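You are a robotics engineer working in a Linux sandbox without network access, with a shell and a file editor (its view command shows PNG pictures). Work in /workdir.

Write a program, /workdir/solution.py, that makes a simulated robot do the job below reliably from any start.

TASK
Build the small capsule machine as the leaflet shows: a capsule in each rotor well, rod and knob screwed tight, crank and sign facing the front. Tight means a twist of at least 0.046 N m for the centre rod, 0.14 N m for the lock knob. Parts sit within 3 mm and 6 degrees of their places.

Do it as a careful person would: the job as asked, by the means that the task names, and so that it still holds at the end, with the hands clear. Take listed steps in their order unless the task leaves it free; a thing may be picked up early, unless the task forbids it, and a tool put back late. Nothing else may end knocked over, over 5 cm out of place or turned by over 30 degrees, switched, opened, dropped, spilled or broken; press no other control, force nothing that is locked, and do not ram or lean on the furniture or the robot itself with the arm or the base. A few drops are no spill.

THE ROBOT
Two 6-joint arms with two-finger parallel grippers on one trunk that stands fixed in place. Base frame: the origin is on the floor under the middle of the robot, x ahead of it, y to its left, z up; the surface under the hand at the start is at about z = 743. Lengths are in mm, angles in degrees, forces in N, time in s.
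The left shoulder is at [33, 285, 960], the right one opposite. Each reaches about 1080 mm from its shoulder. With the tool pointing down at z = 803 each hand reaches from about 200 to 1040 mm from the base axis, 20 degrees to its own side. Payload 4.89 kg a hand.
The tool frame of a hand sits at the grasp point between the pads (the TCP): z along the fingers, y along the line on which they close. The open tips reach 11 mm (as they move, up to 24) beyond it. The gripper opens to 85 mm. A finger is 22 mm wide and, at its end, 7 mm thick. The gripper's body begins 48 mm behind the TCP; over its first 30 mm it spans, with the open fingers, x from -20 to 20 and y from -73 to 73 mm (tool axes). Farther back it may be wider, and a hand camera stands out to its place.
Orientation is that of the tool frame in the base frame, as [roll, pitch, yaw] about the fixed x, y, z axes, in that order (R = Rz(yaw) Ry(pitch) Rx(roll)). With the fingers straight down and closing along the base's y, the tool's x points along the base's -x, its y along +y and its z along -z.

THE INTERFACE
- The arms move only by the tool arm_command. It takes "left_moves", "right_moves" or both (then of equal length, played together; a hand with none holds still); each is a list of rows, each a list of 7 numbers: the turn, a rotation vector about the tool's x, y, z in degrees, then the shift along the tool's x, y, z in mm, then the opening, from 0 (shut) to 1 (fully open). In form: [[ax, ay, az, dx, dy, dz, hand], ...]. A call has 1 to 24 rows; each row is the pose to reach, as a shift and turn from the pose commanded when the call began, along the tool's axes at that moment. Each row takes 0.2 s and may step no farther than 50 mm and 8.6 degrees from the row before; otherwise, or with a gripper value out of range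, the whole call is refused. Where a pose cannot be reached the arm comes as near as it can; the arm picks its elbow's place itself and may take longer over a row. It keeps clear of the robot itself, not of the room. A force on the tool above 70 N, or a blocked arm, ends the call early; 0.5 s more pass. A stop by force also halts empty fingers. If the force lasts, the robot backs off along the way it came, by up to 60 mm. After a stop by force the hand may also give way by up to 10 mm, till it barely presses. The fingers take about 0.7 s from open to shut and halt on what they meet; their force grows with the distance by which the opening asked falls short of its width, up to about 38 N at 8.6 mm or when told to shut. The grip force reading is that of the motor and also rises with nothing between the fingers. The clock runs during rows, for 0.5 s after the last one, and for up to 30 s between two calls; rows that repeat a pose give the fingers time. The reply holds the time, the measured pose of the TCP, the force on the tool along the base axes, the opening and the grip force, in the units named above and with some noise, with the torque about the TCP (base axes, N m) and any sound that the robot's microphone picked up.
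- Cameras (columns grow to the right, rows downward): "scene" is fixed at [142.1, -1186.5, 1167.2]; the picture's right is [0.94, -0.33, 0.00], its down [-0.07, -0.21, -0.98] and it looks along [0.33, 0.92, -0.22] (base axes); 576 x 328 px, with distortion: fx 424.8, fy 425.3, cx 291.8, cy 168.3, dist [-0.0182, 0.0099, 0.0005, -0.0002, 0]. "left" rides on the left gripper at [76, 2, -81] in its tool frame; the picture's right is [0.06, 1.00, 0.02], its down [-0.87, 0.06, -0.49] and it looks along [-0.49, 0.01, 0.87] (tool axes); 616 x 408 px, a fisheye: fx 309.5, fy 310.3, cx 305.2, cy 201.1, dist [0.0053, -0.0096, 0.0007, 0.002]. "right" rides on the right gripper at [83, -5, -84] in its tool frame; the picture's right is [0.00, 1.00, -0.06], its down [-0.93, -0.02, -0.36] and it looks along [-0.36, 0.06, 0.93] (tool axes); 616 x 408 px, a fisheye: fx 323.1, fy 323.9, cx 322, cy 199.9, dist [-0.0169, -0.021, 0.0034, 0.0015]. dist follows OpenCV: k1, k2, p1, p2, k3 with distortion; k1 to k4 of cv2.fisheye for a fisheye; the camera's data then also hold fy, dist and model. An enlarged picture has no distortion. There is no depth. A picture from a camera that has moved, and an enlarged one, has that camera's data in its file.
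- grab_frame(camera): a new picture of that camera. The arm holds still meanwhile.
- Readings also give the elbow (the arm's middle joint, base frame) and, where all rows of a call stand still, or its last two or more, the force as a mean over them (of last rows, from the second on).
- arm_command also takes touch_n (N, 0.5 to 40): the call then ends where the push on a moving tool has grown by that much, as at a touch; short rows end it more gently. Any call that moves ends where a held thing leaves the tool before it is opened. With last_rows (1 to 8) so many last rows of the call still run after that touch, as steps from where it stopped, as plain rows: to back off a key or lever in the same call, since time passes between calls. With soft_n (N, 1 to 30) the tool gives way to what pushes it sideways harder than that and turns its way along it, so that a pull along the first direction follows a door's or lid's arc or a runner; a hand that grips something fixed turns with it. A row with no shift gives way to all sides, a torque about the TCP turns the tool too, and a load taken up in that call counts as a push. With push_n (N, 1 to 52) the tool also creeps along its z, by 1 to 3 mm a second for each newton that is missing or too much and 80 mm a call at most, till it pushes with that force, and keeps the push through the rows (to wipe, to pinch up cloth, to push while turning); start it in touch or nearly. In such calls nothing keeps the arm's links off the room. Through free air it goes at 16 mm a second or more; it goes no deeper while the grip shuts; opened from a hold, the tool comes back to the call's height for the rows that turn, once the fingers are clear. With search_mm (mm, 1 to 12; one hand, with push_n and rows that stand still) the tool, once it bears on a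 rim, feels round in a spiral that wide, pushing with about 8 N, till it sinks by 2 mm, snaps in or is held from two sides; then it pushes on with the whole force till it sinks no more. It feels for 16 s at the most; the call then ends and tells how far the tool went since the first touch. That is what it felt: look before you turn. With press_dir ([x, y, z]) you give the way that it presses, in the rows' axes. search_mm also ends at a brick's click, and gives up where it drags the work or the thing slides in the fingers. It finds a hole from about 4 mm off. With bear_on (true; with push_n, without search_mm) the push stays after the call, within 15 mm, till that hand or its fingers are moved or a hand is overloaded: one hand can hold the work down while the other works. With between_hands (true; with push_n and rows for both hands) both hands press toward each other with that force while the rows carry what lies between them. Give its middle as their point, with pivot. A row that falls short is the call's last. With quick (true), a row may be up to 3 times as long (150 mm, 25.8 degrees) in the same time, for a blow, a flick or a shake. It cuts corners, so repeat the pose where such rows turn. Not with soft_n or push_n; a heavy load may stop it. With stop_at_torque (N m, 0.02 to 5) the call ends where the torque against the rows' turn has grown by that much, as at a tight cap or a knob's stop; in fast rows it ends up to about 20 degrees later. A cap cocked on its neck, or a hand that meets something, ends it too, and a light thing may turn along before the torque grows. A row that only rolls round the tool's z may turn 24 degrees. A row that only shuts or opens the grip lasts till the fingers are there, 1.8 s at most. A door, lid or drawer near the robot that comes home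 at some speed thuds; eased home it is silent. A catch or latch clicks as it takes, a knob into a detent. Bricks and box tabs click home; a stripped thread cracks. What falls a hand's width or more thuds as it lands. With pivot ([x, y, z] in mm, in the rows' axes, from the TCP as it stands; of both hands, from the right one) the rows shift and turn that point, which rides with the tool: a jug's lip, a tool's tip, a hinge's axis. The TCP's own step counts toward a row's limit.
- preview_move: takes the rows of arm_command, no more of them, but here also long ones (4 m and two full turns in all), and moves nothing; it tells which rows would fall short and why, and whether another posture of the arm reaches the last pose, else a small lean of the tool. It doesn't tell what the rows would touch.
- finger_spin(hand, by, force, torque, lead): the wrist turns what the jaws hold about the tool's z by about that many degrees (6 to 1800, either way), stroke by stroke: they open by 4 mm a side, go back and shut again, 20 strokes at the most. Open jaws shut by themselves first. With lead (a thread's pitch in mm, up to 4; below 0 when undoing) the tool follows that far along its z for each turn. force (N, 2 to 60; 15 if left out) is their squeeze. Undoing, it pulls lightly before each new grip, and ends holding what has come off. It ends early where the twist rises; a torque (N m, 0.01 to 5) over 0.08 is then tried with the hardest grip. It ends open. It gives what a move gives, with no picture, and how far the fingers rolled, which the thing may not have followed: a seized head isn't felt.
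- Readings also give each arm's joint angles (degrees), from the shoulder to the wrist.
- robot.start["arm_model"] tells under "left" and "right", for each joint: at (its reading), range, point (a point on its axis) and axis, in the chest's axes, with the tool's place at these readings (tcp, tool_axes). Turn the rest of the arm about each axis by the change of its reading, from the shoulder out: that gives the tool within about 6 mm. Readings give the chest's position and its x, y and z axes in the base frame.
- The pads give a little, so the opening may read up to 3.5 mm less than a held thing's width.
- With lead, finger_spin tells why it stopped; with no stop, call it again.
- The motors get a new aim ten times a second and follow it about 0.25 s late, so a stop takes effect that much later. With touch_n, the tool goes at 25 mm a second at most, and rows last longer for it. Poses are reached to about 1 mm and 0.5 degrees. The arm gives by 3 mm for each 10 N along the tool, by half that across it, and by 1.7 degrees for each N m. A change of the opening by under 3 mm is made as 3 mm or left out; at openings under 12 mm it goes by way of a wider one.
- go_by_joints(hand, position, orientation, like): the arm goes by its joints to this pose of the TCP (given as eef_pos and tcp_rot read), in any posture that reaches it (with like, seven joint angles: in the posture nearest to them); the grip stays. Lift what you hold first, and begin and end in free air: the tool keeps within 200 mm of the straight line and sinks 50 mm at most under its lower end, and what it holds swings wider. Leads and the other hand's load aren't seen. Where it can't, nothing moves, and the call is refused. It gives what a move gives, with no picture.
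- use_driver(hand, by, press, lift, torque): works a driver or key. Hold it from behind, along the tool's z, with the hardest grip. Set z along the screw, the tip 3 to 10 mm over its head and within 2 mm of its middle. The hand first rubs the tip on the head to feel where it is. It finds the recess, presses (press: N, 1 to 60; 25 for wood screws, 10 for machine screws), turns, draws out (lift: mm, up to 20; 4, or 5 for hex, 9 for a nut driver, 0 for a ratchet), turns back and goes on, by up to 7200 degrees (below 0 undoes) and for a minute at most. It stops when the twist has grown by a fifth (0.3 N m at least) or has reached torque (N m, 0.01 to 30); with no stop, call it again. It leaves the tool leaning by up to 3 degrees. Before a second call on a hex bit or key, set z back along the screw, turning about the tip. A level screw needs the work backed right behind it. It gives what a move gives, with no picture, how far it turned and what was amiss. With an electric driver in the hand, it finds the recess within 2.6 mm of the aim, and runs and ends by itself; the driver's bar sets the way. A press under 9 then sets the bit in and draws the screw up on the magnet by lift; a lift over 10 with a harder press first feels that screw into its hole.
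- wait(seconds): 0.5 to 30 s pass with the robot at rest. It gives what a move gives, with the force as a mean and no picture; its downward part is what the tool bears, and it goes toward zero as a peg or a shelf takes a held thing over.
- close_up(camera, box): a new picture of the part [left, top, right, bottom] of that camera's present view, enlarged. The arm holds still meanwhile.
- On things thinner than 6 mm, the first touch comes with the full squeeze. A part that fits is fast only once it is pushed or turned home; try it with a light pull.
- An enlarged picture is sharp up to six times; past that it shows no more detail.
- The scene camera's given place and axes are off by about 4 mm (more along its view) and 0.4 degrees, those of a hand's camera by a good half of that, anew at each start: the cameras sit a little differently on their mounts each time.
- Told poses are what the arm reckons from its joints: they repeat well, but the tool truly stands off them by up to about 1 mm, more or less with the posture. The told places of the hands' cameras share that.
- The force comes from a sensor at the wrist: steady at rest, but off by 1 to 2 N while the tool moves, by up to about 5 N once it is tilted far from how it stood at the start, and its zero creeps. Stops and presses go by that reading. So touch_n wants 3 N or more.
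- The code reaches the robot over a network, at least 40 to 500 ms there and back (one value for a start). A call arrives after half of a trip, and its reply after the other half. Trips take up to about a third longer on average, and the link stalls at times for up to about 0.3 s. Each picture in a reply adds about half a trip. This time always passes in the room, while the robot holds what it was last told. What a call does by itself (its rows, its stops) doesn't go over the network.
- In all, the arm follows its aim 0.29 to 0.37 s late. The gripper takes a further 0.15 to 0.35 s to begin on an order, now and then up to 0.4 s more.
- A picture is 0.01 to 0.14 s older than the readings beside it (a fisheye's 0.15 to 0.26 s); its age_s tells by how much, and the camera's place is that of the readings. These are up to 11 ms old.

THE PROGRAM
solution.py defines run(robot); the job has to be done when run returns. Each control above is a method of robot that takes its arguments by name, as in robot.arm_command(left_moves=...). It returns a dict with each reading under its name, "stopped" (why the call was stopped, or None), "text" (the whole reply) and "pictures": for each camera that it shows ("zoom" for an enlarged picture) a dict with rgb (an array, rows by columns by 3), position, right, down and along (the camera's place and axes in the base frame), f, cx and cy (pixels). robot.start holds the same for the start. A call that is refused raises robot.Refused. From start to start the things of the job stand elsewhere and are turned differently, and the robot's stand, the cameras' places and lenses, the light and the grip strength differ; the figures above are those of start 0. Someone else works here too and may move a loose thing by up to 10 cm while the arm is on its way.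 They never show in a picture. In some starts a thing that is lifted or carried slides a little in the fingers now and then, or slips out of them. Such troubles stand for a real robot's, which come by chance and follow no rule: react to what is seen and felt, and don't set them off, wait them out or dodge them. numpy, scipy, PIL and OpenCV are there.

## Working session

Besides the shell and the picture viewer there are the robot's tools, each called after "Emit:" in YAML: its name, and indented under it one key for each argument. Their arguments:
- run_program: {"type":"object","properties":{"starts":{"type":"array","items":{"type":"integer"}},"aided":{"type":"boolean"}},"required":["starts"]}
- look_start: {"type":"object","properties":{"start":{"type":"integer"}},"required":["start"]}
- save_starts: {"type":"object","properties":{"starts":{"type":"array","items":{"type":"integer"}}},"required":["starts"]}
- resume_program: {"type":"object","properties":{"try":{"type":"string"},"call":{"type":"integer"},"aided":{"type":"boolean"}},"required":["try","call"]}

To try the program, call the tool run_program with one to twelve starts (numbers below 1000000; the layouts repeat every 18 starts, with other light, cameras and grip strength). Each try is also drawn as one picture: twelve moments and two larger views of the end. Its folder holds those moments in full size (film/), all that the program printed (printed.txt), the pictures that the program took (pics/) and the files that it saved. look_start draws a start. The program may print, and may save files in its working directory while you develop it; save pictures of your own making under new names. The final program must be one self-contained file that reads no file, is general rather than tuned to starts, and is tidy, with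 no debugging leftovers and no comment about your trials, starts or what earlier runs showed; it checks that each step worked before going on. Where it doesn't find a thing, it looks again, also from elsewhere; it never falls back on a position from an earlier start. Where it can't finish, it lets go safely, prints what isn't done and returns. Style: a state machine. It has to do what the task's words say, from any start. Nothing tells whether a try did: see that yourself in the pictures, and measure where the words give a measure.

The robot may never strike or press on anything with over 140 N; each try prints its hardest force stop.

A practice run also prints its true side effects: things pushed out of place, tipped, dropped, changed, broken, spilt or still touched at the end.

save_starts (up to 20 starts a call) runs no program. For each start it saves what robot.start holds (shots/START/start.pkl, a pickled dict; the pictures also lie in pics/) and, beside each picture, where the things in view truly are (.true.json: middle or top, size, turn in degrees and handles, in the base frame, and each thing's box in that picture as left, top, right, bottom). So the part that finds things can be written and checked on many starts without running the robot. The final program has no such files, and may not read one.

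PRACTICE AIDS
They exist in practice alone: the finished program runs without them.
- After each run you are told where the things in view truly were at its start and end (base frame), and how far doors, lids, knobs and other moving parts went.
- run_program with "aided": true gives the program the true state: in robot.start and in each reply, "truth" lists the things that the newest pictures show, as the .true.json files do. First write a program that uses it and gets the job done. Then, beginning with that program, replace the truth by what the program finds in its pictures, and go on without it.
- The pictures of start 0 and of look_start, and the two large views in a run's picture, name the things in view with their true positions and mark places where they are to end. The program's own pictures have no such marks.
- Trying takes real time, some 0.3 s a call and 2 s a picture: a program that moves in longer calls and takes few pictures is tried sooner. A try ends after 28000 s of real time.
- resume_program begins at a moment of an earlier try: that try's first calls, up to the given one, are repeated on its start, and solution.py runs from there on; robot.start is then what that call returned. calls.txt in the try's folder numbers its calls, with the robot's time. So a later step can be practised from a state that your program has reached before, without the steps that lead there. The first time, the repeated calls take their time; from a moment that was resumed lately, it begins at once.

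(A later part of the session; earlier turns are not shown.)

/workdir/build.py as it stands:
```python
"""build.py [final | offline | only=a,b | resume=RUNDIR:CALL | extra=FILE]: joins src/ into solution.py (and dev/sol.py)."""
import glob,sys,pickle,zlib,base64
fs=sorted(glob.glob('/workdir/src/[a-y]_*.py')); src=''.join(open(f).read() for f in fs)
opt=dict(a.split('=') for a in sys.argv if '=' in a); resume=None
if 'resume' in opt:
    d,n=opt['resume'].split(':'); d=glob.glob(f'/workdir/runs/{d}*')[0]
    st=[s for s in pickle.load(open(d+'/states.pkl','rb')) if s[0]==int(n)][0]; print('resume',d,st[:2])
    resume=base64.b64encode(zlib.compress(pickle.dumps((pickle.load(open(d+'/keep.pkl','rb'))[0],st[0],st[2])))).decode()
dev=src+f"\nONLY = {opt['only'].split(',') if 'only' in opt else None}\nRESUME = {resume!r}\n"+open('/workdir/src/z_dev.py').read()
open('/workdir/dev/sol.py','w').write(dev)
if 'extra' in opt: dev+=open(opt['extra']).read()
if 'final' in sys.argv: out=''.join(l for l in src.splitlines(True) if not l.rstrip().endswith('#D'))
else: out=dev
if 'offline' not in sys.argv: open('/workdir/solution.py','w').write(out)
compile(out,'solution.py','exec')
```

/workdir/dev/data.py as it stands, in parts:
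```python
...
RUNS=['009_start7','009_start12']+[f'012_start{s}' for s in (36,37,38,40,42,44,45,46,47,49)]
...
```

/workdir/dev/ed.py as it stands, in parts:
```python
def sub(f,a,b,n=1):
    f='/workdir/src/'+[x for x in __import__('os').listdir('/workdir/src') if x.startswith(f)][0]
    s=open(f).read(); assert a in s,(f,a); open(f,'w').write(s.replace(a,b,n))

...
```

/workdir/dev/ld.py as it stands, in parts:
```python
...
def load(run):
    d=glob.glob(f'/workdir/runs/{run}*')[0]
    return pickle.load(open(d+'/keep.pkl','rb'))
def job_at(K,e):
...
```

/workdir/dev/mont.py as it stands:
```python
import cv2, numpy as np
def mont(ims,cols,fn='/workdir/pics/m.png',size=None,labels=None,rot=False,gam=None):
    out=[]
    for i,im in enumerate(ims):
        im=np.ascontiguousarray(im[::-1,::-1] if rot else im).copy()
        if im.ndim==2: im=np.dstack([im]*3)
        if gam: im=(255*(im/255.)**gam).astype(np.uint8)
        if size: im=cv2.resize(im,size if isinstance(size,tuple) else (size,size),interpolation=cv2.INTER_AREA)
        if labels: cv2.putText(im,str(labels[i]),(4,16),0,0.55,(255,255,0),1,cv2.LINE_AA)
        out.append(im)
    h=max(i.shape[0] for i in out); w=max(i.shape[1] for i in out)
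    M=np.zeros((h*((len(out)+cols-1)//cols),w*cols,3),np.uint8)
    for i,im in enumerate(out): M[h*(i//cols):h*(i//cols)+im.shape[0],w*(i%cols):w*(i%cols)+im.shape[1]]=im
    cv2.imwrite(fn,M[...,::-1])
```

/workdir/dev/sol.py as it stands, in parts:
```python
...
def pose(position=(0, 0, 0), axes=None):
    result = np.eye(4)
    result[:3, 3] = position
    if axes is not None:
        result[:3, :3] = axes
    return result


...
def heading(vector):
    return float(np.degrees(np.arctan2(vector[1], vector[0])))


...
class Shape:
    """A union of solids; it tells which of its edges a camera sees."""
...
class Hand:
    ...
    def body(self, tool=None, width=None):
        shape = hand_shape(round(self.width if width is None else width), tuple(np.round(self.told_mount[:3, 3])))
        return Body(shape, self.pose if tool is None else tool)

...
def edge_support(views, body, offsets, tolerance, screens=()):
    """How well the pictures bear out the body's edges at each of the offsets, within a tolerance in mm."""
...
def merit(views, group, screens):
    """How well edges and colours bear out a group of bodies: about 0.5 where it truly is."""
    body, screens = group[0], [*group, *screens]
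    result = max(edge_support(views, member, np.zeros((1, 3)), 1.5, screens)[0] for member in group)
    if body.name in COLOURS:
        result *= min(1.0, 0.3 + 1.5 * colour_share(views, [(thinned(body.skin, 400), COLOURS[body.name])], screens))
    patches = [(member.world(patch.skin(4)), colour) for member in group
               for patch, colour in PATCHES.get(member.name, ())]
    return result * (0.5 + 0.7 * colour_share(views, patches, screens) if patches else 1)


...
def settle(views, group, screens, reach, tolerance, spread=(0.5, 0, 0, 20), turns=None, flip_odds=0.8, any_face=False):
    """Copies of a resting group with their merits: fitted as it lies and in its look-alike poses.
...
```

```bash
cd /workdir && sed -n 291,560p src/g_job.py; cat src/z_dev.py dev/x_drop.py dev/ed.py
```

```text
            hand.mount_error = twist(mount.value)
        room.table, room.scale, self.calibrated = housing.pose[2, 3], housing.scale, True
        return State.INVENTORY

    def inventory(self):
        room, finder = self.room, Finder(self.views, self.room)
        needed = collections.Counter(KIT) - collections.Counter(body.name for body in room.machine)
        lost = self.part.name if self.visits[State.GRIP] else None
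        for name in sorted(needed, key=lambda name: name == lost):
            base, places = free_seats(room, self.step) if name == lost and self.visits[State.ALIGN] else (None, ())
            finder.add(name, needed[name], name == lost, [base.pose @ pose(place) for place in places])
        audit(self)  #D
        self.views = []
        if room.front is None:
            room.front = (room.cloud() @ room.borders[0, :3]).min()
        missing = [name for name, count in needed.items() if len(room.loose(name)) < count]
        if missing:
            print("Not seen: " + ", ".join(missing))
        return State.SURVEY if missing and self.visits[State.SURVEY] < 2 else State.PLAN

    def make_plan(self):
        self.place_machine(self.housing.pose)
        if not self.steps:
            return State.INSPECT
        if not self.room.loose(self.step.part):
            return State.SURVEY
        plan = first(plans_for(self.room, self.steps, self.visits[State.SET_DOWN] < 2))
        if plan is None:
            raise Trouble(f"no hand can bring the {self.step.part} to its seat")
        log('plan', plan.part.name, plan.hand.name, 'seat' if plan.base else 'over' if plan.onward else plan.seat[:2, 3], plan.grasp.cost, plan.opening, plan.way[-1])  #D
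        self.plan = plan
        return State.APPROACH

    # ------------------------------------------------------------ states: taking and carrying

    def approach(self):
        """Hover over the part and see exactly how it lies."""
        plan, part, hand, things = self.plan, self.part, self.plan.hand, self.room.things
        self.post_watcher()
        views, face, lying = [], heading(part.pose[:3, 1]), part.pose[2, 2] < 0.99
        if (lying or part.name == "sign") and self.look_from(hand, part.middle, (face, face + 180), 55, 200):
            views.append(self.rig.close_up(hand, part.middle, part.radius + 25))
        hand.opening = plan.opening
        self.travel(hand, plan.tool(part.pose) @ shift(z=-BACK_OFF))
        views.append(self.rig.close_up(hand, part.middle, part.radius + 25))
        keep('hover_' + part.name, views)  #D
        rated = settle(views, [part], things, 10, 1.2, (0.7, 0, 0, 20), (0,) * (len(views) == 1), 1.0,
                       any_face=lying and self.visits[State.GRIP] > 0)
        rating, seen = best([(1.1 * rated[0][0], rated[0][1]), *rated])
        expected, part.pose = part.pose, seen.pose
        share = fit(views[-1:], [part], [free(part, (0.3, 0.3, 0.1, 0, 0, 0.3))], things, (1, 0.7, 0.5))
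        log('hover', [r for r, _ in rated], share, delta(expected, part.pose))  #D
        shot('hover_' + part.name, views, [part], things)  #D
        if rating < 0.2 or share < 0.35:
            raise Trouble(f"the {part.name} is not where it was")
        self.taken_from = part.pose
        return State.GRIP if apart(expected, part.pose)[1] < 30 else State.PLAN

    def grip(self):
        """Shut the fingers on the part and lift it; for a thin part, first feel for what it lies on."""
        rig, plan, part, hand = self.rig, self.plan, self.part, self.plan.hand
        hold, tool = plan.hold, plan.tool(part.pose)
        rig.slide(hand, tool @ shift(z=-BACK_OFF + 5), settle=0)
        rig.feel(hand, tool, step=5)
        if hand.body(tool, plan.width).bottom < part.bottom + 2 and not hand.other.load:
            if rig.feel(hand, shift(z=part.bottom - 3 - hand.body().bottom) @ hand.aim, step=0.7, force=3):
                tool = shift(z=min(2.0, hand.body().bottom - part.bottom)) @ tool
            rig.feel(hand, tool)
        if apart(hand.pose, tool)[0] < 2.5:
            rig.set_jaws(hand, plan.width - 6 if part.name == "capsule" else 0)
        log('grip', hand.width, plan.width, delta(tool, hand.pose)[:3], hand.force)  #D
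        if not max(1.0, plan.width - 3.5) < hand.width < plan.width + 2:
            rig.set_jaws(hand, plan.opening)
            rig.slide(hand, tool @ shift(z=-STAND_OFF if hand.other.load else -BACK_OFF))
            raise Trouble(f"the fingers missed the {part.name}")
        seen = inverse(hand.pose) @ part.pose
        hand.take(part, pose((seen[:3, 3] - hold[:3, 3]) * (1, 0, 1)) @ hold)
        if hand.other.load:
            self.let_go(hand.other, STAND_OFF)
            self.park(hand.other)
        elif plan.base and length(np.linspace(*plan.stations()[-2:], 20)[:, :3, 3] - part.pose[:3, 3]).min() < 8:
            return State.ALIGN
        else:
            rig.slide(hand, shift(z=LIFT) @ hand.aim, step=10, settle=0)
        return State.CARRY

    def bring(self):
        plan, hand = self.plan, self.plan.hand
        self.travel(hand, plan.stations()[0] @ inverse(hand.hold))
        return State.ALIGN if plan.base else State.HAND_OVER if plan.onward else State.SET_DOWN

    def set_down(self):
        plan, hand = self.plan, self.plan.hand
        self.rig.feel(hand, shift(z=-0.5) @ plan.seat @ inverse(hand.hold))
        self.let_go(hand)
        self.part.pose = plan.seat
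        return State.PLAN

    def hand_over(self):
        """Bring the free hand before the part that the other holds out, and see how the part sits there."""
        plan = self.plan = self.plan.onward
        part, hand = self.part, plan.hand
        hand.opening = plan.opening
        self.travel(hand, plan.tool(part.pose) @ shift(z=-STAND_OFF))
        self.rig.slide(hand, plan.tool(part.pose) @ shift(z=-BACK_OFF), step=20)
        views = [self.rig.close_up(h, part.middle, part.radius + 25) for h in (hand.other, hand)]
        keep('over_' + part.name, views)  #D
        self.see_in_fingers(hand.other, views)
        before = part.pose  #D
        share = fit(views[-1:], [part], [free(part, (0.7, 0.7, 0.7))], (), (1.5, 1, 0.7, 0.5))
        log('offered', share, delta(before, part.pose))  #D
        shot('over_' + part.name, views, [part])  #D
        hand.other.hold = inverse(hand.other.pose) @ part.pose
        return State.GRIP

    # ------------------------------------------------------------ states: fitting

    def align(self):
        """See how the part sits in the fingers and where its seat is, and bring it to the mouth of the seat."""
        plan, part, hand, things = self.plan, self.part, self.plan.hand, self.room.things
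        if self.watcher is None:
            self.post_watcher()
        for look in range(2):
            views, freedoms = self.look_at_machine(plan.stations()[-2][:3, 3])
            freedoms.append(self.see_in_fingers(hand, views))
            if plan.base is not self.housing:
                freedoms.append(free(plan.base, (0.3, 0.3, 0.2, 0, 0, 0.5)))
            fit(views, [*self.landmarks(), part], freedoms, things, (1.5, 1.0, 0.6, 0.5))
            shot('work_' + part.name, views, [*self.landmarks(), part], things)  #D
            hand.hold = inverse(hand.pose) @ part.pose
            if part.name == "capsule":
                hand.hold = pose(carry(inverse(hand.pose), part.middle), plan.hold[:3, :3]) @ shift(z=-plan.width / 2)
            if look == 0:
                self.rig.feel(hand, *[station @ inverse(hand.hold) for station in plan.stations()[:-1]], step=6)
        return State.INSERT

    def remaining(self):
        """How far the part is from the end of its way in, and the direction of that way."""
        stations = self.plan.stations()
        inward = unit(stations[-1][:3, 3] - stations[-2][:3, 3])
        return (stations[-1][:3, 3] - self.part.pose[:3, 3]) @ inward, inward

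    def insert(self):
        """Ease the part in, feeling round where it bears on a rim; a screw that resists a light pull has caught."""
        rig, plan, hand, step = self.rig, self.plan, self.plan.hand, self.step
        tools, near = [station @ inverse(hand.hold) for station in plan.stations()], 2.7 + step.spare
        rig.feel(hand, tools[-2], tools[-1], step=2.5, force=5)
        left, inward = self.remaining()
        log('insert', left, delta(plan.stations()[-1], self.part.pose)[:3], hand.force)  #D
        if left > near:
            rig.follow(hand, [hand.aim] * 2, push_n=8, search_mm=3, press_dir=list(inward @ hand.aim[:3, :3]))
            left, inward = self.remaining()
            log('search', left, delta(plan.stations()[-1], self.part.pose), hand.force)  #D
        mouth = pose((tools[-2][:3, 3] - hand.aim[:3, 3]) @ inward * inward) @ hand.aim
        if left <= near or step.torque and rig.feel(hand, mouth, step=2, force=3):
            return State.RUN_DOWN if step.torque else State.RELEASE
        rig.slide(hand, mouth, tools[0], step=8)
        if self.visits[State.ALIGN] % 4 == 0:
            raise Trouble(f"the {step.part} does not go in")
        return State.ALIGN

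    def run_down(self):
        """Spin the part down its thread till the twist begins to rise."""
        rig, plan, hand = self.rig, self.plan, self.plan.hand
        if hand.load is not None:
            hand.load, square = None, plan.tool(self.part.pose)
            if length((square - hand.pose)[:2, 3]) > 1.2 or apart(square, hand.pose)[1] > 1.5:
                rig.set_jaws(hand, hand.width + 6)
                rig.slide(hand, square, step=3)
        reply = rig.call("finger_spin", hand=hand.name, by=1800, force=20, torque=0.03, lead=1.0)
        hand.rest()
        hand.opening = plan.width + 8
        return State.TIGHTEN if reply["stopped"] else State.RUN_DOWN

    def tighten(self):
        """Turn on to well above the twist that is asked for, pressing down so that the housing stays put."""
        rig, plan, hand, asked = self.rig, self.plan, self.plan.hand, self.step.torque
        height = plan.tool(plan.base.pose @ plan.seat)[2, 3] + 2
        rig.slide(hand, hand.rolled(shift(z=height - hand.aim[2, 3]) @ hand.aim, -140))
        unloaded, twists = hand.torque[2], []
        rig.set_jaws(hand, 0)
        if abs(hand.width - plan.width) > 3.5:
            self.let_go(hand)
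            raise Trouble(f"the {self.part.name} is not on its thread")
        while hand.roll(hand.aim) < 140 and (len(twists) < 8 or max(twists[-3:]) > 0.04):
            rows = [hand.aim @ turn(Z, angle) for angle in (0, 0, 2, 4, 6, 8)]
            rig.follow(hand, rows, push_n=5 + 60 * asked)
            twists.append(hand.torque[2] - unloaded)
            log('twist', twists[-1], hand.force, hand.pose[:3, 3])  #D
            if sum(reading > 1.7 * asked + 0.05 for reading in twists[-3:]) >= 2:
                return State.RELEASE
        return State.RELEASE if np.median(twists[-5:]) > 1.2 * asked else State.RUN_DOWN

    def release(self):
        self.let_go(self.plan.hand, 100 if self.part.name in ("capsule", "guard") else BACK_OFF)
        return State.PUSH_HOME if self.part.name == "scoop" else State.CHECK

    def push_home(self):
        """Push the scoop the rest of its way with the finger tips."""
        rig, room, housing, width = self.rig, self.room, self.housing, 20
        inward, face, cloud = housing.pose[:3, 1], housing.world((0, -74.5, 19)), room.cloud()
        homes = [pose(face, (housing.pose @ turn(X, lean))[:3, :3]) @ shift(y=-10) @ turn(Z, roll) @ POINTING_DOWN
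                 @ shift(z=1 - tip_reach(width)) for lean in (20, 30, 40) for roll in (90, -90)]
        ways = [(hand, [pose(-28 * inward) @ home @ shift(z=-BACK_OFF), pose(-28 * inward) @ home, home])
                for hand in rig.hands for home in homes]
        ways.sort(key=lambda way: sum(apart(way[0].pose, way[1][0])))
        for hand, (above, before, home) in ways:
            if (all(room.allows(hand, tool, width, cloud, 2) for tool in (above, before))
                    and room.allows(hand, home, width, cloud[cloud[:, 2] > face[2] + 15], 1)):
                hand.opening = width
                self.travel(hand, above)
                rig.slide(hand, before, step=15)
                rig.feel(hand, pose(inward) @ home, step=2, force=3)
                log('push', (hand.pose[:3, 3] - home[:3, 3]) @ inward)  #D
                rig.slide(hand, before, above, step=15)
                return State.CHECK if self.steps else State.INSPECT
        raise Trouble("no hand can push the scoop home")

    def check(self):
        part, plan = self.part, self.plan
        seat = self.room.machine[plan.base] @ plan.seat
        part.pose = self.housing.pose @ seat
        views, _ = self.look_at_machine(part.pose[:3, 3])
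        proud, tilt = self.see_on_seat(part, seat, views, -self.remaining()[1])
        if (proud > 2.5 or tilt > 5) and not self.step.torque:
            return State.PUSH_HOME if part.name == "scoop" else State.PLAN
        self.room.machine[part] = pose(seat[:3, 3])
        self.steps.pop(0)
        self.visits.clear()
        return State.PLAN

    def inspect(self):
        """See that the scoop, which nothing holds, is still home."""
        scoop = self.room.built("scoop")[0]
        face, inward = self.housing.world((0, -70, 25)), self.housing.pose[:3, 1]
        for hand in sorted(self.rig.hands, key=lambda hand: hand.base @ inward):
            self.park(hand.other)
            if self.look_from(hand, face, heading(inward) + np.array([-60, 60]), 35, 260):
                views, _ = self.look_at_machine(face, [hand])
                if self.see_on_seat(scoop, self.room.machine[scoop], views, -inward)[0] > 2.2:
                    return State.PUSH_HOME
                break
        return State.END

    def recover(self):
        for hand in self.rig.hands:
            self.put_down(hand)
        return State.SURVEY


def run(robot):
    Job(robot).run()


# ======== development harness
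import pickle, time, traceback
np.set_printoptions(precision=2, suppress=True, linewidth=200)
_LOG = []; _KEEP = []; _N = [0, 0.0, time.time()]; _JOB = []; _TRUTH = {}
NAMES = {'machine housing': 'housing', 'prize scoop': 'scoop', 'coin plate': 'plate', 'capsule rotor': 'rotor', 'mini capsule': 'capsule', 'rotor guard': 'guard', 'capsule hopper': 'hopper', 'hopper cover': 'cover', 'header sign': 'sign', 'centre rod': 'rod', 'lock knob': 'knob', 'slotted holder': 'sign holder', 'capsule holder': 'capsule holder', 'leaflet': 'leaflet'}
def _fmt(a):
    if isinstance(a, (float, np.floating)): return f'{a:.3f}' if abs(a) < 2 else f'{a:.1f}'
    if isinstance(a, dict): return '{' + ' '.join(f'{k}:{_fmt(v)}' for k, v in a.items()) + '}'
    if isinstance(a, np.ndarray): return '[' + ' '.join(f'{v:.2f}' for v in a.ravel()) + ']'
    if isinstance(a, (list, tuple)): return '(' + ' '.join(map(_fmt, a)) + ')'
    return str(a)
def log(*a):
    line = f'{_N[0]:3d} {_N[1]:5.0f}s {time.time() - _N[2]:4.0f}r ' + ' '.join(map(_fmt, a))
    _LOG.append(line)
    if not _JOB: print(line)
def delta(a, b):
    d = inverse(a) @ b
    return np.r_[d[:3, 3], rotation_vector(d)]
def overlay(view, bodies, screens=()):
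    im = np.ascontiguousarray(view.rgb).copy()
    for i, b in enumerate(bodies):
        for u in view.pixels(b.world(view.edges(b, screens)[:, :3])):
            cv2.circle(im, tuple(np.round(u * 16).astype(int).tolist()), 12, (255, 0, 0) if i == len(bodies) - 1 else (0, 255, 0), -1, cv2.LINE_AA, 4)
    return im[::-1, ::-1]
def shot(tag, views, bodies, screens=()):
    if _JOB: cv2.imwrite(f'o{_N[0]:03d}_{tag}.jpg', np.hstack([cv2.resize(overlay(v, bodies, screens), (616, 616)) for v in views])[..., ::-1])
def keep(tag, views):
    if not _JOB: return
    job = _JOB[0]
    _KEEP.append(dict(tag=tag, call=_N[0], views=[dict(pic={k: v for k, v in w.picture.items() if k != 'rgb'}, jpg=cv2.imencode('.jpg', w.rgb, [cv2.IMWRITE_JPEG_QUALITY, 97, cv2.IMWRITE_JPEG_SAMPLING_FACTOR, cv2.IMWRITE_JPEG_SAMPLING_FACTOR_444])[1], hand=w.hand.name, hands=w.hands_state) for w in views],
                      things=[(t.name, t.pose.copy(), t.scale, t in job.room.machine, bool(job.plan) and t is job.part) for t in job.room.things], table=job.room.table,
                      mounts=[h.mount_error.copy() for h in job.rig.hands], truth=_TRUTH.get('last')))
_view_init = View.__init__
def _vi(self, picture, hand, hands):
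    _view_init(self, picture, hand, hands); self.picture = picture; self.hands_state = [(h.pose.copy(), h.width) for h in hands]
View.__init__ = _vi
_call = Rig.call
def _c(self, control, **kw):
    _N[0] += 1
    r = _call(self, control, **kw)
    _N[1] = r.get('clock', _N[1])
    if r.get('truth'): _TRUTH['last'] = r['truth']
    extra = [l.replace('the force on the tool changed by as much as was asked; the commanded pose now lies on the row\'s line, as far along as the tool got', 'touch') for l in r['text'].split('\n') if not l.startswith(('left_', 'right_', 'chest', 'clock', 'left joints', 'right joints', 'taken', 'head pan')) and 'of its own' not in l]
    if extra: log('   >', control, extra)
    return r
Rig.call = _c
def truth_body(t, scale):
    name = NAMES[t['name']]; shape = SHAPES[name]
    F = pose(t['centre']) @ turn(Z, t['yaw']) @ turn(X, t['tilt'])
    if name == 'leaflet':
        return Body(shape, F @ shift(0, -t['size'][1] / 2 + 3, -t['size'][2] / 2) @ turn(X, -25), t['size'][0] / 430, name)
    mid = {'housing': (0, -3.8, 56.4), 'plate': (0, -11, 26), 'knob': (0, 0, 10.5), 'rod': (0, 0, 46.8)}.get(name, shape.middle)
    return Body(shape, F @ pose(-np.array(mid) * scale), scale, name)
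def audit(job):
    log('things', ' '.join(f"{t.name.replace(' ', '_')}:{t.middle[0]:.0f},{t.middle[1]:.0f},{t.middle[2] - job.room.table:.0f}/{heading(t.pose[:3, 0]):.0f}" for t in job.room.things if t not in job.room.machine))
    if not _JOB: return
    ims = [cv2.resize(overlay(v, job.room.things, job.room.things), (616, 408)) for v in job.views[-8:]]
    cv2.imwrite(f'survey{_N[0]:03d}.jpg', np.vstack([np.hstack(ims[i:i + 2]) for i in range(0, len(ims) - 1, 2)])[..., ::-1])
import io
_STATES = []
def _named(job):
    d = {('shape', k): v for k, v in SHAPES.items()}; d['robot'] = job.rig.robot; d['job'] = job
    d.update({('step', i): v for i, v in enumerate(STEPS)}); d.update({('state', v.name): v for v in State})
    d.update({('grasp', k, i): g for k, v in GRASPS.items() for i, g in enumerate(v)})
    d.update({('class', k): v for k, v in globals().items() if isinstance(v, type) and v.__module__ == Job.__module__})
    return d
def mark(job):
    log('--', job.state.name, job.steps[0].part if job.steps else '')
    if not _JOB: return
    ids = {id(v): k for k, v in _named(job).items()}; f = io.BytesIO()
    class P(pickle.Pickler):
        def persistent_id(self, o): return 'view' if isinstance(o, View) else ids.get(id(o))
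    P(f).dump({k: v for k, v in job.__dict__.items() if k != 'handlers'}); _STATES.append((_N[0], job.state.name, f.getvalue()))
def restore(job, blob):
    named = _named(job)
    class U(pickle.Unpickler):
        def persistent_load(self, k): return named.get(k)
    job.__dict__.update(U(io.BytesIO(blob)).load())
def run(robot):
    if RESUME:
        import base64, zlib, types
        first, _N[0], blob = pickle.loads(zlib.decompress(base64.b64decode(RESUME)))
        start = dict(first['start'], pictures={h: dict(p, rgb=np.zeros((408, 616, 3), np.uint8)) for h, p in first['pics'].items()})
        job = Job(types.SimpleNamespace(start=start)); job.rig.robot = robot; restore(job, blob); _KEEP.append(first)
    else:
        job = Job(robot)
        _KEEP.append(dict(tag='start', start={k: v for k, v in robot.start.items() if k != 'pictures'}, pics={h: {k: v for k, v in robot.start['pictures'][h].items() if k != 'rgb'} for h in HANDS}))
    _JOB.append(job); _N[2] = time.time()
    if ONLY is not None: job.steps = [s for s in job.steps if s.part in ONLY]
    try:
        job.run()
    except Exception:
        log(traceback.format_exc()); print(traceback.format_exc()[-300:])
    log('end; left to do:', [s.part for s in job.steps], 'cpu', time.process_time())
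    open('log.txt', 'w').write('\n'.join(_LOG) + '\n')
    pickle.dump(_KEEP, open('keep.pkl', 'wb')); pickle.dump(_STATES, open('states.pkl', 'wb'))
KEYS = {0: [528, 189, 1099, 607, -206, 1030], 1: [580, 428, 1083, 543, -141, 1073], 2: [570, 255, 1044, 583, -197, 1041], 3: [550, 108, 1019, 638, -343, 1015], 4: [566, 193, 1115, 612, -294, 1068], 5: [558, 50, 1084, 550, -474, 1041], 6: [601, 388, 1020, 642, -264, 1079], 7: [524, 200, 1064, 593, -214, 1110], 8: [541, 148, 1025, 594, -263, 1032], 9: [584, 192, 1054, 520, -208, 1041], 10: [640, 369, 1118, 631, -268, 1110], 11: [553, 93, 1061, 532, -382, 1083], 12: [558, 329, 1063, 614, -136, 1088], 13: [583, 423, 1101, 551, -102, 1041], 14: [678, 339, 1086, 534, -170, 1100], 15: [615, 286, 1075, 636, -246, 1073], 16: [606, 143, 1032, 674, -402, 1064], 17: [681, 416, 1029, 602, -237, 1092]}
SCEN = {0: dict(plate=3, scoop=1), 9: dict(rotor=1, capsule=1), 8: dict(rotor=0, rod=2, guard=2), 16: dict(hopper=1, cover=1, sign=2), 7: dict(rod=1, knob=2), 12: dict(rotor=0, capsule=1)}
_run = run; _bring = Job.bring; _align = Job.align; _approach = Job.approach
def run(robot):
    global ONLY
    here = np.r_[robot.start['left_eef_pos'], robot.start['right_eef_pos']]
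    s = min(SCEN, key=lambda k: length(here - KEYS[k])); drops = SCEN[s]; ONLY = list(drops); rng = np.random.default_rng(s); done = collections.Counter()
    log('scenario', s)
    def bring(self):
        plan, hand = self.plan, self.plan.hand; key = len(self.steps)
        if self.part.name == 'knob' and done['flip'] == 1 and plan.base:
            done['flip'] = 2; self.taken_from = self.room.places(resting(self.part, 0, self.room.table), 1)[0]; raise Trouble('test: flipped')
        if plan.base and done[key] < drops.get(self.part.name, 0):
            done[key] += 1
            way = self.clear_way(hand, plan.stations()[0] @ inverse(hand.hold))
            poses = [p for a, b in zip([hand.aim] + way, way) for p in hand.path(a, b, 20)]
            k = int(rng.integers(4, max(5, min(len(poses) - 2, 16)))); part = hand.load; hand.load = None
            self.rig.follow(hand, poses[:k - 3]); hand.opening = hand.width + 9; self.rig.follow(hand, poses[k - 3:k])
            log('DROP', part.name, carry(hand.pose @ hand.hold, part.shape.middle) - self.room.table * Z)
            raise Trouble('test: dropped')
        return _bring(self)
    def approach(self):
        r = _approach(self)
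        if self.part.name == 'knob' and not done['flip']:
            done['flip'] = 1; self.part.pose = about(self.part.world((0, 0, 9.25)), turn(X, 180)) @ self.part.pose
            p = self.plan = handing_over(self.room, self.part, self.step); self.post_watcher(); p.hand.opening = p.opening; self.travel(p.hand, p.tool(p.part.pose) @ shift(z=-BACK_OFF))
        return r
    def align(self):
        return State.END if self.part.name == 'knob' else _align(self)
    Job.bring = bring; Job.align = align; Job.approach = approach
    if 'scoop' not in drops: Job.inspect = lambda self: State.END
    _audit = audit
    def audit2(job):
        _audit(job); log('truth', [(t['name'][-6:], t['centre'], t['tilt'], t['yaw']) for t in _TRUTH['all'].values() if job.steps and NAMES[t['name']] == job.step.part]); _TRUTH['all'].clear()
    globals()['audit'] = audit2; _TRUTH['all'] = {}; _frame = Rig.frame
    def frame(self, hand):
        v = _frame(self, hand); _TRUTH['all'].update({(t['name'], *t['centre']): t for t in _TRUTH.get('last') or () if t['name'] in NAMES}); return v
    Rig.frame = frame
    _run(robot)
def sub(f,a,b,n=1):
    f='/workdir/src/'+[x for x in __import__('os').listdir('/workdir/src') if x.startswith(f)][0]
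    s=open(f).read(); assert a in s,(f,a); open(f,'w').write(s.replace(a,b,n))

def between(f,a,b,new):
    import os
    p='/workdir/src/'+[x for x in os.listdir('/workdir/src') if x.startswith(f)][0]; s=open(p).read(); i=s.index(a); j=s.index(b,i) if b else len(s); open(p,'w').write(s[:i]+new+s[j:])
```

```bash
cd /workdir && python3 build.py && cat dev/t6.py dev/t12b.py dev/ld.py dev/ov2.py dev/lg.sh dev/f.sh
```

```text
from data import *
import sys,sol
if '-v' not in sys.argv: sol.log=lambda *a:None
sol.audit=lambda j:None
def cmp(job,b):
    T=[x for x in job.truth if x.name==b.name]
    if not T: return f'{b.name[:3]}?'
    x=min(T,key=lambda x:length(x.middle-b.middle)); sym={'housing':360,'cover':360,'plate':360,'leaflet':360,'rotor':90,'hopper':90,'knob':1,'guard':1,'rod':1,'capsule':1,'sign':360}.get(b.name,180)
    da=(heading(b.pose[:3,0])-heading(x.pose[:3,0])+sym/2)%sym-sym/2; d=length(x.middle-b.middle)
    return (b.name[0]+b.name[-1]+f'!({d:.0f},{da:.0f})' if d>4 or abs(da)>4 else '')
if __name__=='__main__':
  for r in [a for a in sys.argv[1:] if a!='-v'] or RUNS:
    t=time.time(); out=[]
    job,views=survey(r); room=job.room; room.things=[]; room.table=743; room.borders=table_borders(views,743)
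    job.housing=Body(SHAPES["housing"], shift(z=743), 0.96, "housing"); job.room.machine={job.housing:np.eye(4)}
    F=Finder(views,room); m,leaf=F.leaflet(); out.append(f'leaf{m:.2f}'+(cmp(job,leaf) if leaf else 'NONE')); room.things+=[leaf]*int(m>.2)
    m,H=best(F.within(F.free_cells(),[job.housing],2,8.0,4.0,(8,0,0,20,0.04))); out.append(f'hou{m:.2f}'+cmp(job,H)+f' {H.scale:.3f} z{H.pose[2,3]:.0f}')
    things=room.things
    job,views=calibrated(r); room=job.room
    if r=='009_start7': room.scale,room.table=.922,737.5
    out.append(f'({room.scale:.3f} {room.table:.0f})')
    job.housing=[x for x in job.truth if x.name=='housing'][0]; job.room.machine={job.housing:np.eye(4)}
    room.things=things+[job.housing]; job.views=views; job.steps=list(STEPS)
    job.inventory()
    out+=[cmp(job,b) for b in room.things[2:]]
    print(r[4:],room.borders[:,3],' '.join(filter(None,out)),len(room.things),f'{time.time()-t:.0f}s',flush=True)
"""hover re-rating on kept views"""
from ld import *
import sys,sol
sol.log=lambda *a:None
names=sys.argv[1].split(',')
for r in sys.argv[2:]:
    K=load(r); out=[]; seen=collections.Counter()
    for e in K:
        if e['tag'].startswith('hover_') and e['tag'][6:] in names and True:
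            seen[e['tag']]+=1
            job,views=job_at(K,e); part=job.part
            rated=settle(views,[part],job.room.things,10,1.2,(0.7,0,0,20),(),1.0,True)
            out.append(f"{part.name[:3]}{part.tilt:.0f}:"+'/'.join(f'{m*100:.0f}' for m,_ in rated))
    print(r,' '.join(out),flush=True)
"""Rebuild a Job from a run's keep.pkl."""
from sol import *
import glob
class R:
    Refused=Exception
def load(run):
    d=glob.glob(f'/workdir/runs/{run}*')[0]
    return pickle.load(open(d+'/keep.pkl','rb'))
def job_at(K,e):
    r=R(); s=K[0]
    r.start=dict(s['start']); r.start['pictures']={h:dict(p,rgb=np.zeros((408,616,3),np.uint8) if 'shape' not in p else np.zeros(p['shape'],np.uint8)) for h,p in s['pics'].items()}
    job=Job(r); job.room.table=e['table']; job.room.things=[]; job.room.machine={}
    for n,p,sc,m,ispart in e['things']:
        b=Body(SHAPES[n],p.copy(),sc,n); job.room.things.append(b)
        if n=='housing': job.housing=b
        if m: job.room.machine[b]=None
        if ispart: job.plan=Plan(b,None,None)
    job.room.machine={b:inverse(job.housing.pose)@b.pose for b in sorted(job.room.machine or [job.housing],key=lambda b:b.name!='housing')}
    for h,m in zip(job.rig.hands,e['mounts']): h.mount_error=m
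    views=[]
    for v in e['views']:
        for h,(p,w) in zip(job.rig.hands,v['hands']): h.pose=h.aim=p; h.width=h.opening=w
        views.append(View(dict(v['pic'],rgb=cv2.imdecode(v['jpg'],1)),job.rig.hands[HANDS.index(v['hand'])],job.rig.hands))
    return job,views
def state_at(run,call,name=None):
    d=glob.glob(f'/workdir/runs/{run}*')[0]; K=load(run); job,_=job_at(K,dict(table=743,things=[],mounts=[],views=[]))
    st=[s for s in pickle.load(open(d+'/states.pkl','rb')) if s[0]<=call and name in (None,s[1])][-1]; restore(job,st[2]); return job,K
import sys,glob,cv2
from mont import mont
ims=[];lab=[]
for a in sys.argv[1:]:
    r,p,n=(a.split(':')+['99'])[:3]; d=glob.glob(f'/workdir/runs/{r}')[0]
    for f in sorted(glob.glob(f'{d}/o*{p}*.jpg'))[:int(n)]:
        im=cv2.imread(f)[...,::-1]
        for i in range(im.shape[1]//616): ims.append(im[:,616*i:616*i+616]); lab.append(r[9:]+' '+f.split('/')[-1][1:-4])
n=len(ims); cols=2 if n<=2 else 3 if n<=6 else 4 if n<=12 else 6
mont(ims,cols,size=616 if n<=2 else 450 if n<=6 else 350 if n<=12 else 270,labels=lab)
#!/bin/bash
# lg.sh RUN FROM TO : compact log
awk -v a=${2:-0} -v b=${3:-9999} '$1+0>=a && $1+0<=b' /workdir/runs/$1*/log.txt | grep -v "r -- " | sed -E 's/^ *([0-9]+) +[0-9]+s +[0-9]+r +/\1 /; s/-0\.00/0/g; s/0\.00/0/g; s/(0\.[0-9][0-9])0/\1/g; s/([ :\[-])0\./\1./g' | cut -c1-${4:-200}
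#!/bin/bash
echo == $1; /workdir/dev/lg.sh $1 ${3:-37} ${4:-999} 260 | grep -E "DROP|truth|TROUBLE| plan |hover|grip|find ($2)|felt|offered|stopped|heard|insert|SEATED" | grep -v "test: dropped" | sed -E 's/\.0( |\))/\1/g; s/arm_command//' | cut -c1-${5:-170}
```

```bash
cd /workdir/dev && export OMP_NUM_THREADS=1 && python3 -c "
from data import *
print(RUNS)" && R=$(python3 -c "
from data import *
print(' '.join(RUNS[::2]))") && Q=$(python3 -c "
from data import *
print(' '.join(RUNS[1::2]))") && (timeout 560 python3 t6.py $R > /tmp/a.txt 2>&1 & timeout 560 python3 t6.py $Q > /tmp/b.txt 2>&1; wait); cat /tmp/a.txt /tmp/b.txt
```

```text
['009_start7', '009_start12', '012_start36', '012_start37', '012_start38', '012_start40', '012_start42', '012_start44', '012_start45', '012_start46', '012_start47', '012_start49']
Not seen: rotor, scoop, capsule holder, capsule, knob
start7 [1055.  760.  520.] leaf0.27lea? hou0.51 0.938 z740 (0.922 738) rd!(325,-0) 9 40s
start36 [1035.  690.  615.] leaf0.57 hou0.59 0.931 z744 (0.934 743) 17 38s
start38 [1055.  745.  535.] leaf0.48lea? hou0.43hg!(4,0) 0.958 z736 (0.942 733) pe!(13,-1) 17 44s
start42 [1005.  590.  700.] leaf0.49 hou0.54 0.945 z735 (0.933 737) rr!(2,4) pe!(10,-1) 17 43s
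start45 [1185.  640.  635.] leaf0.57lea? hou0.41hg!(9,0) 0.939 z744 (0.942 734) pe!(7,-0) 17 45s
start47 [1115.  635.  675.] leaf0.56lea? hou0.53hg!(5,0) 0.940 z751 (0.944 747) 17 43s
start12 [1120.  545. 1230.] leaf0.53lt!(16,0) hou0.53hg!(4,-0) 0.977 z737 (0.981 735) kb!(4,0) 17 45s
start37 [1060.  575. 1050.] leaf0.51lt!(6,0) hou0.49hg!(5,-1) 0.968 z742 (0.983 739) pe!(5,-1) 17 47s
start40 [1050.  645.  665.] leaf0.46lea? hou0.52 0.942 z748 (0.945 745) 17 41s
start44 [1040.  595.  695.] leaf0.48lt!(9,0) hou0.60hg!(6,-0) 0.981 z745 (0.995 738) sig? 17 45s
start46 [1165.  865.  495.] leaf0.67lea? hou0.44hg!(6,0) 0.960 z744 (0.952 749) 17 49s
start49 [1040.  655.  635.] leaf0.52lea? hou0.41hg!(7,0) 0.966 z741 (0.963 739) 17 39s
```

```bash
cd /workdir/dev && ls ../runs/016_start7 ../runs/016_start8 | head -60; python3 ov2.py 016_start7:hover_rod 016_start8:hover_rod
```

```text
../runs/016_start7:
calls.txt
film
film.png
keep.pkl
log.txt
o039_hover_rod.jpg
o066_hover_rod.jpg
o091_hover_rod.jpg
o112_hover_rod.jpg
o124_over_rod.jpg
o157_hover_rod.jpg
o169_over_rod.jpg
o179_work_rod.jpg
o182_work_rod.jpg
o188_work_rod.jpg
o191_work_rod.jpg
pics
printed.txt
solution.py
states.pkl
survey036.jpg
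survey061.jpg
survey086.jpg
survey107.jpg
survey152.jpg

../runs/016_start8:
calls.txt
film
film.png
keep.pkl
log.txt
o039_hover_rotor.jpg
o047_work_rotor.jpg
o050_work_rotor.jpg
o055_check_rotor.jpg
o058_hover_rod.jpg
o085_hover_rod.jpg
o090_hover_rod.jpg
o115_hover_rod.jpg
o127_over_rod.jpg
o158_hover_rod.jpg
o179_hover_rod.jpg
o200_hover_rod.jpg
o225_hover_rod.jpg
o230_hover_rod.jpg
pics
printed.txt
solution.py
states.pkl
survey036.jpg
survey080.jpg
survey110.jpg
survey153.jpg
survey174.jpg
survey195.jpg
survey220.jpg
```

```bash
cd /workdir/dev && export OMP_NUM_THREADS=1 && cat data.py | head -60; python3 t6.py 009_start7 -v 2>&1 | cut -c1-200
```

```text
"""Datasets: start(s) -> job, views (2 start views, truth things in job.truth); survey(run) -> same with survey views."""
from ld import *
import t_plan,os
_W={}
def truth(s):
    l=s%18
    if l not in _W: j=t_plan.world(l); _W[l]=(j.room.things,j.room.table)
    return [b.moved(b.pose) for b in _W[l][0]],_W[l][1]
def start(s):
    r=R(); r.start=pickle.load(open(f'/workdir/shots/{s}/start.pkl','rb')); job=Job(r)
    job.truth,job.true_table=truth(s)
    return job,[View(r.start['pictures'][h.name],h,job.rig.hands) for h in job.rig.hands]
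def survey(run):
    K=load(run); job,views=job_at(K,[e for e in K if e['tag']=='survey'][0]); job.truth,job.true_table=truth(int(run.split('start')[1]))
    return job,views
RUNS=['009_start7','009_start12']+[f'012_start{s}' for s in (36,37,38,40,42,44,45,46,47,49)]
def calibrated(r):
    job,views=survey(r); room=job.room
    room.borders=table_borders(views,743)
    line=[l for l in open(glob.glob(f'/workdir/runs/{r}*')[0]+'/log.txt') if ' calib ' in l][0].split(' calib ')[1]
    n=[float(x) for x in line.translate(str.maketrans('[]()','    ')).split()]
    room.scale,room.table=n[1],n[4]
    for v in views: v.pose=v.pose@twist(np.array(n[5:11] if v.hand.name=='left' else n[11:17]))
    return job,views
def crop(v,b,half=45,size=250,others=()):
    c=v.pixels(b.middle); k=size/(2*half); M=np.array([[k,0,size/2-k*c[0]],[0,k,size/2-k*c[1]]])
    im=cv2.warpAffine(v.rgb,M,(size,size),flags=cv2.INTER_CUBIC)
    for x,col in [(b,(255,0,0))]+[(o,(0,255,0)) for o in others]:
        for u in v.pixels(x.world(v.edges(x)[::2,:3]))*k+M[:,2]: cv2.circle(im,tuple(int(a) for a in u),1,col,-1)
    return im
  0     0s   18r find cover ((0.450 0 -2) (0.210 0 1))
  0     0s   20r find rotor ((0.050 0 0) (0.040 0 0))
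  0     0s   21r find scoop ((0.180 0 0) (0.090 0 0))
  0     0s   23r find guard ((0.420 0 -1) (0.130 129 0) (0.120 129 0) (0.020 0 0))
  0     0s   24r find capsule holder ((0.250 0 0) (0.240 0 0))
  0     0s   26r find sign holder ((0.430 0 1) (0.330 0 1))
  0     0s   26r find capsule ((0.060 0 0) (0.050 0 0) (0.030 0 0) (0.030 0 0) (0.020 0 0))
  0     0s   27r find knob ((0.190 90 0) (0.120 90 0) (0.090 0 0) (0.070 0 0))
  0     0s   30r find hopper ((0.350 0 0) (0.160 90 -2) (0.140 90 -1) (0.140 0 -2))
  0     0s   33r find plate ((0.400 53 -1) (0.230 53 0) (0.220 90 0) (0.200 90 0))
  0     0s   34r find sign ((0.300 0 5) (0.110 0 5))
  0     0s   35r find rod ((0.290 90 0) (0.140 90 0) (0.110 0 0) (0.020 0 0))
Not seen: rotor, scoop, capsule holder, capsule, knob
start7 [1055.  760.  520.] leaf0.27lea? hou0.51 0.938 z740 (0.922 738) rd!(325,-0) 9 35s
```

View /workdir/pics/m.png

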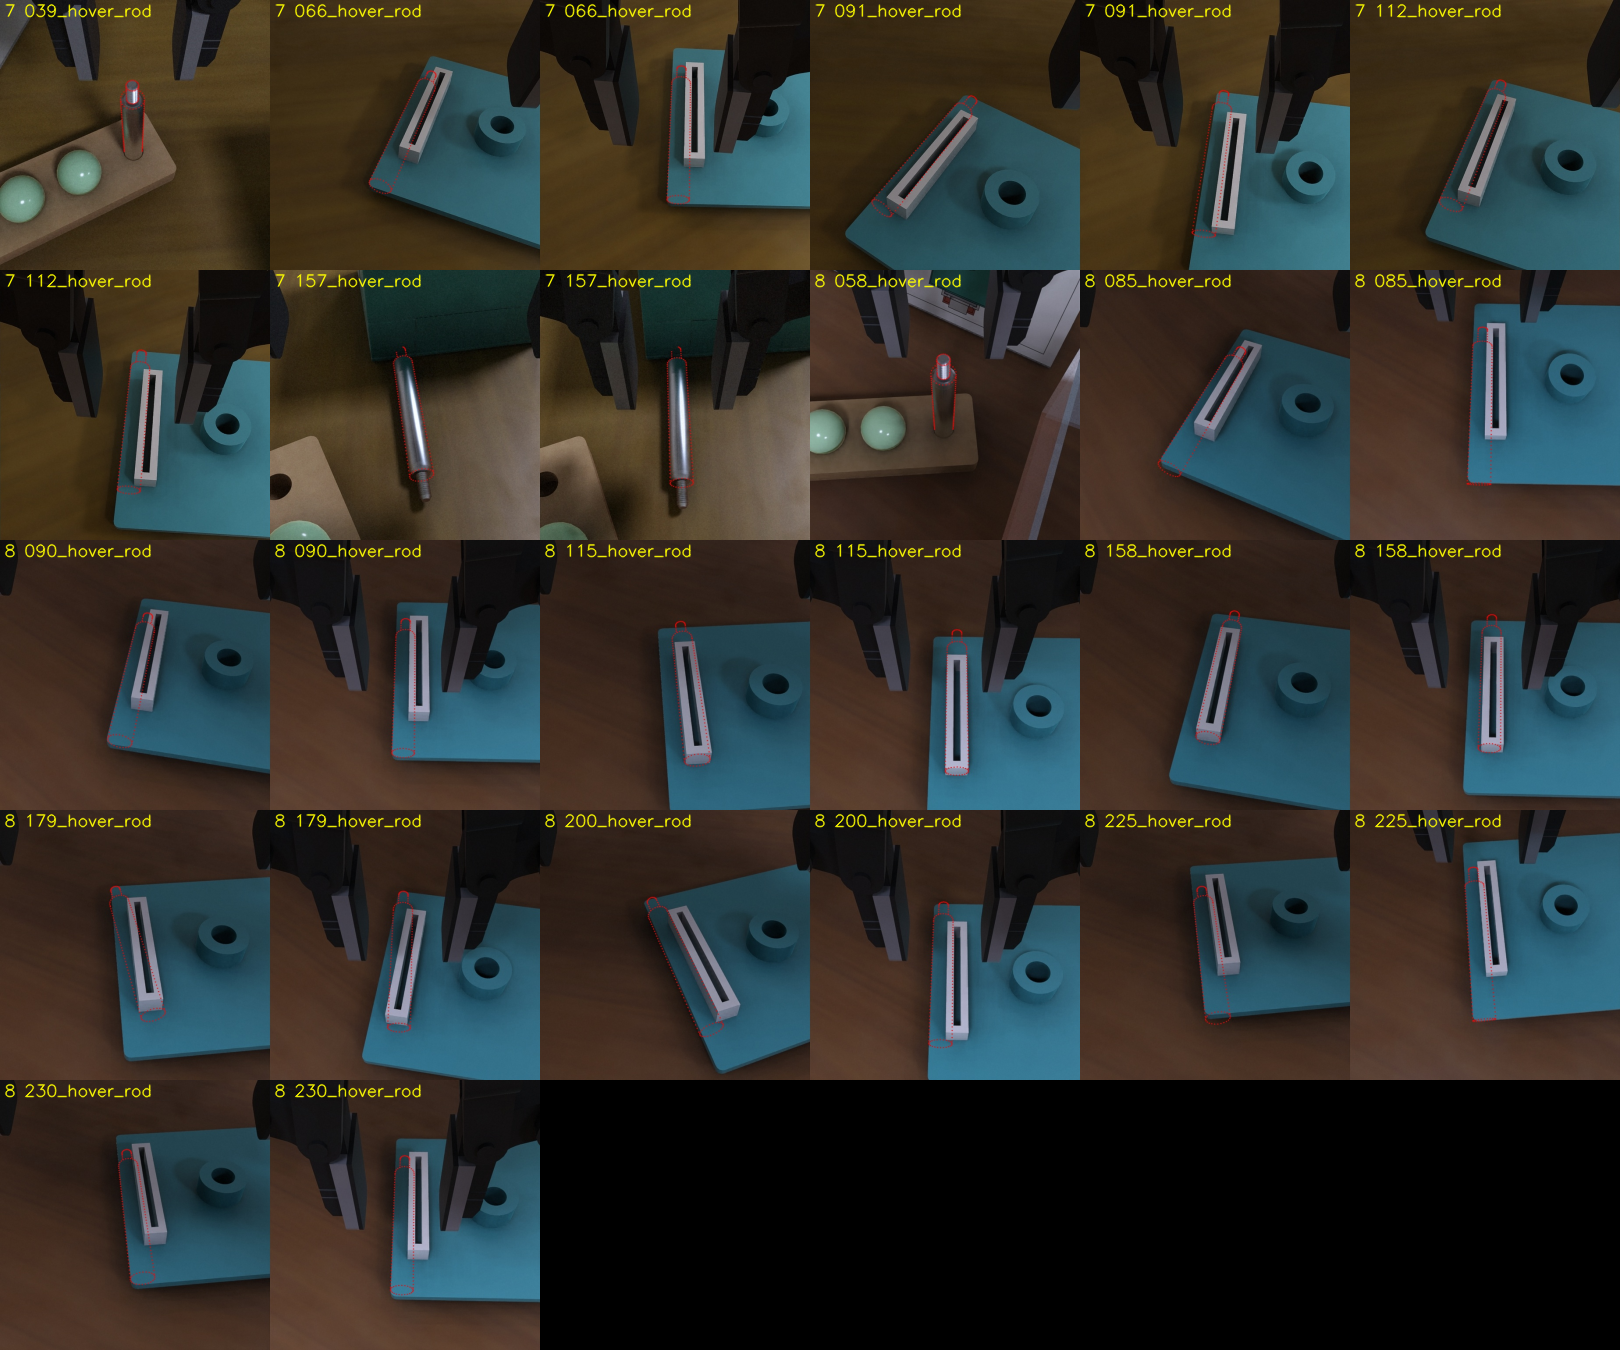

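```bash
cd /workdir/dev && export OMP_NUM_THREADS=1 && (python3 t6.py 016_start7 016_start8 2>&1 | cut -c1-200 & cat > t17.py <<'E'
from ld import *
import sol
sol.log=lambda *a:None
K=load('016_start7')
for e in K:
    if e['tag']=='hover_rod' and e['call']==157 or e['tag']=='survey' and e['call']==152:
        if e['tag']=='survey': sv=job_at(K,e)[1]; continue
        job,views=job_at(K,e); part=job.part
        rated=settle(views,[part],job.room.things,10,1.2,(0.7,0,0,20),(),1.0,False)
        for m,b in rated:
            stud=replace(b,shape=Shape(b.shape.solids[1]))
            print(m,heading(b.pose[:3,0]),[edge_support(v,stud,np.zeros((1,3)),t,[b])[0].round(2) for t in (0.7,1.5) for v in (views,views[:1],views[1:],sv)])
E
python3 t17.py; wait)
```

```text
0.45934343434343433 -12.419117612392366 [np.float64(0.11), np.float64(0.12), np.float64(0.08), np.float64(0.05), np.float64(0.03), np.float64(0.03), np.float64(0.03), np.float64(0.05)]
0.45444444444444443 167.5970190576293 [np.float64(0.33), np.float64(0.33), np.float64(0.27), np.float64(0.18), np.float64(0.26), np.float64(0.25), np.float64(0.22), np.float64(0.18)]
start7 [1055.  750.  535.] leaf0.41lea? hou0.45hg!(5,-1) 0.930 z742 (0.930 738) 17 40s
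start8 [1040.  595.  690.] leaf0.41lt!(9,0) hou0.49 0.989 z739 (0.984 738) sig? 17 37s
```

```bash
cd /workdir/dev && export OMP_NUM_THREADS=1 && python3 - <<'E'
from ed import *
sub('e_','''    patches = [(member.world''','''    if body.name == "rod" and abs(body.tilt) > 45:
        stud = replace(body, shape=Shape(body.shape.solids[-1]))
        result *= 0.7 + edge_support(views, stud, np.zeros((1, 3)), 1.5, screens)[0]
    patches = [(member.world''')
E
cd .. && python3 build.py extra=dev/x_drop.py && cd dev && python3 t17.py | cut -c1-60
```

```text
0.32043896934636457 -12.419117612392366 [np.float64(0.11), n
0.43535777777777773 167.5970190576293 [np.float64(0.33), np.
```

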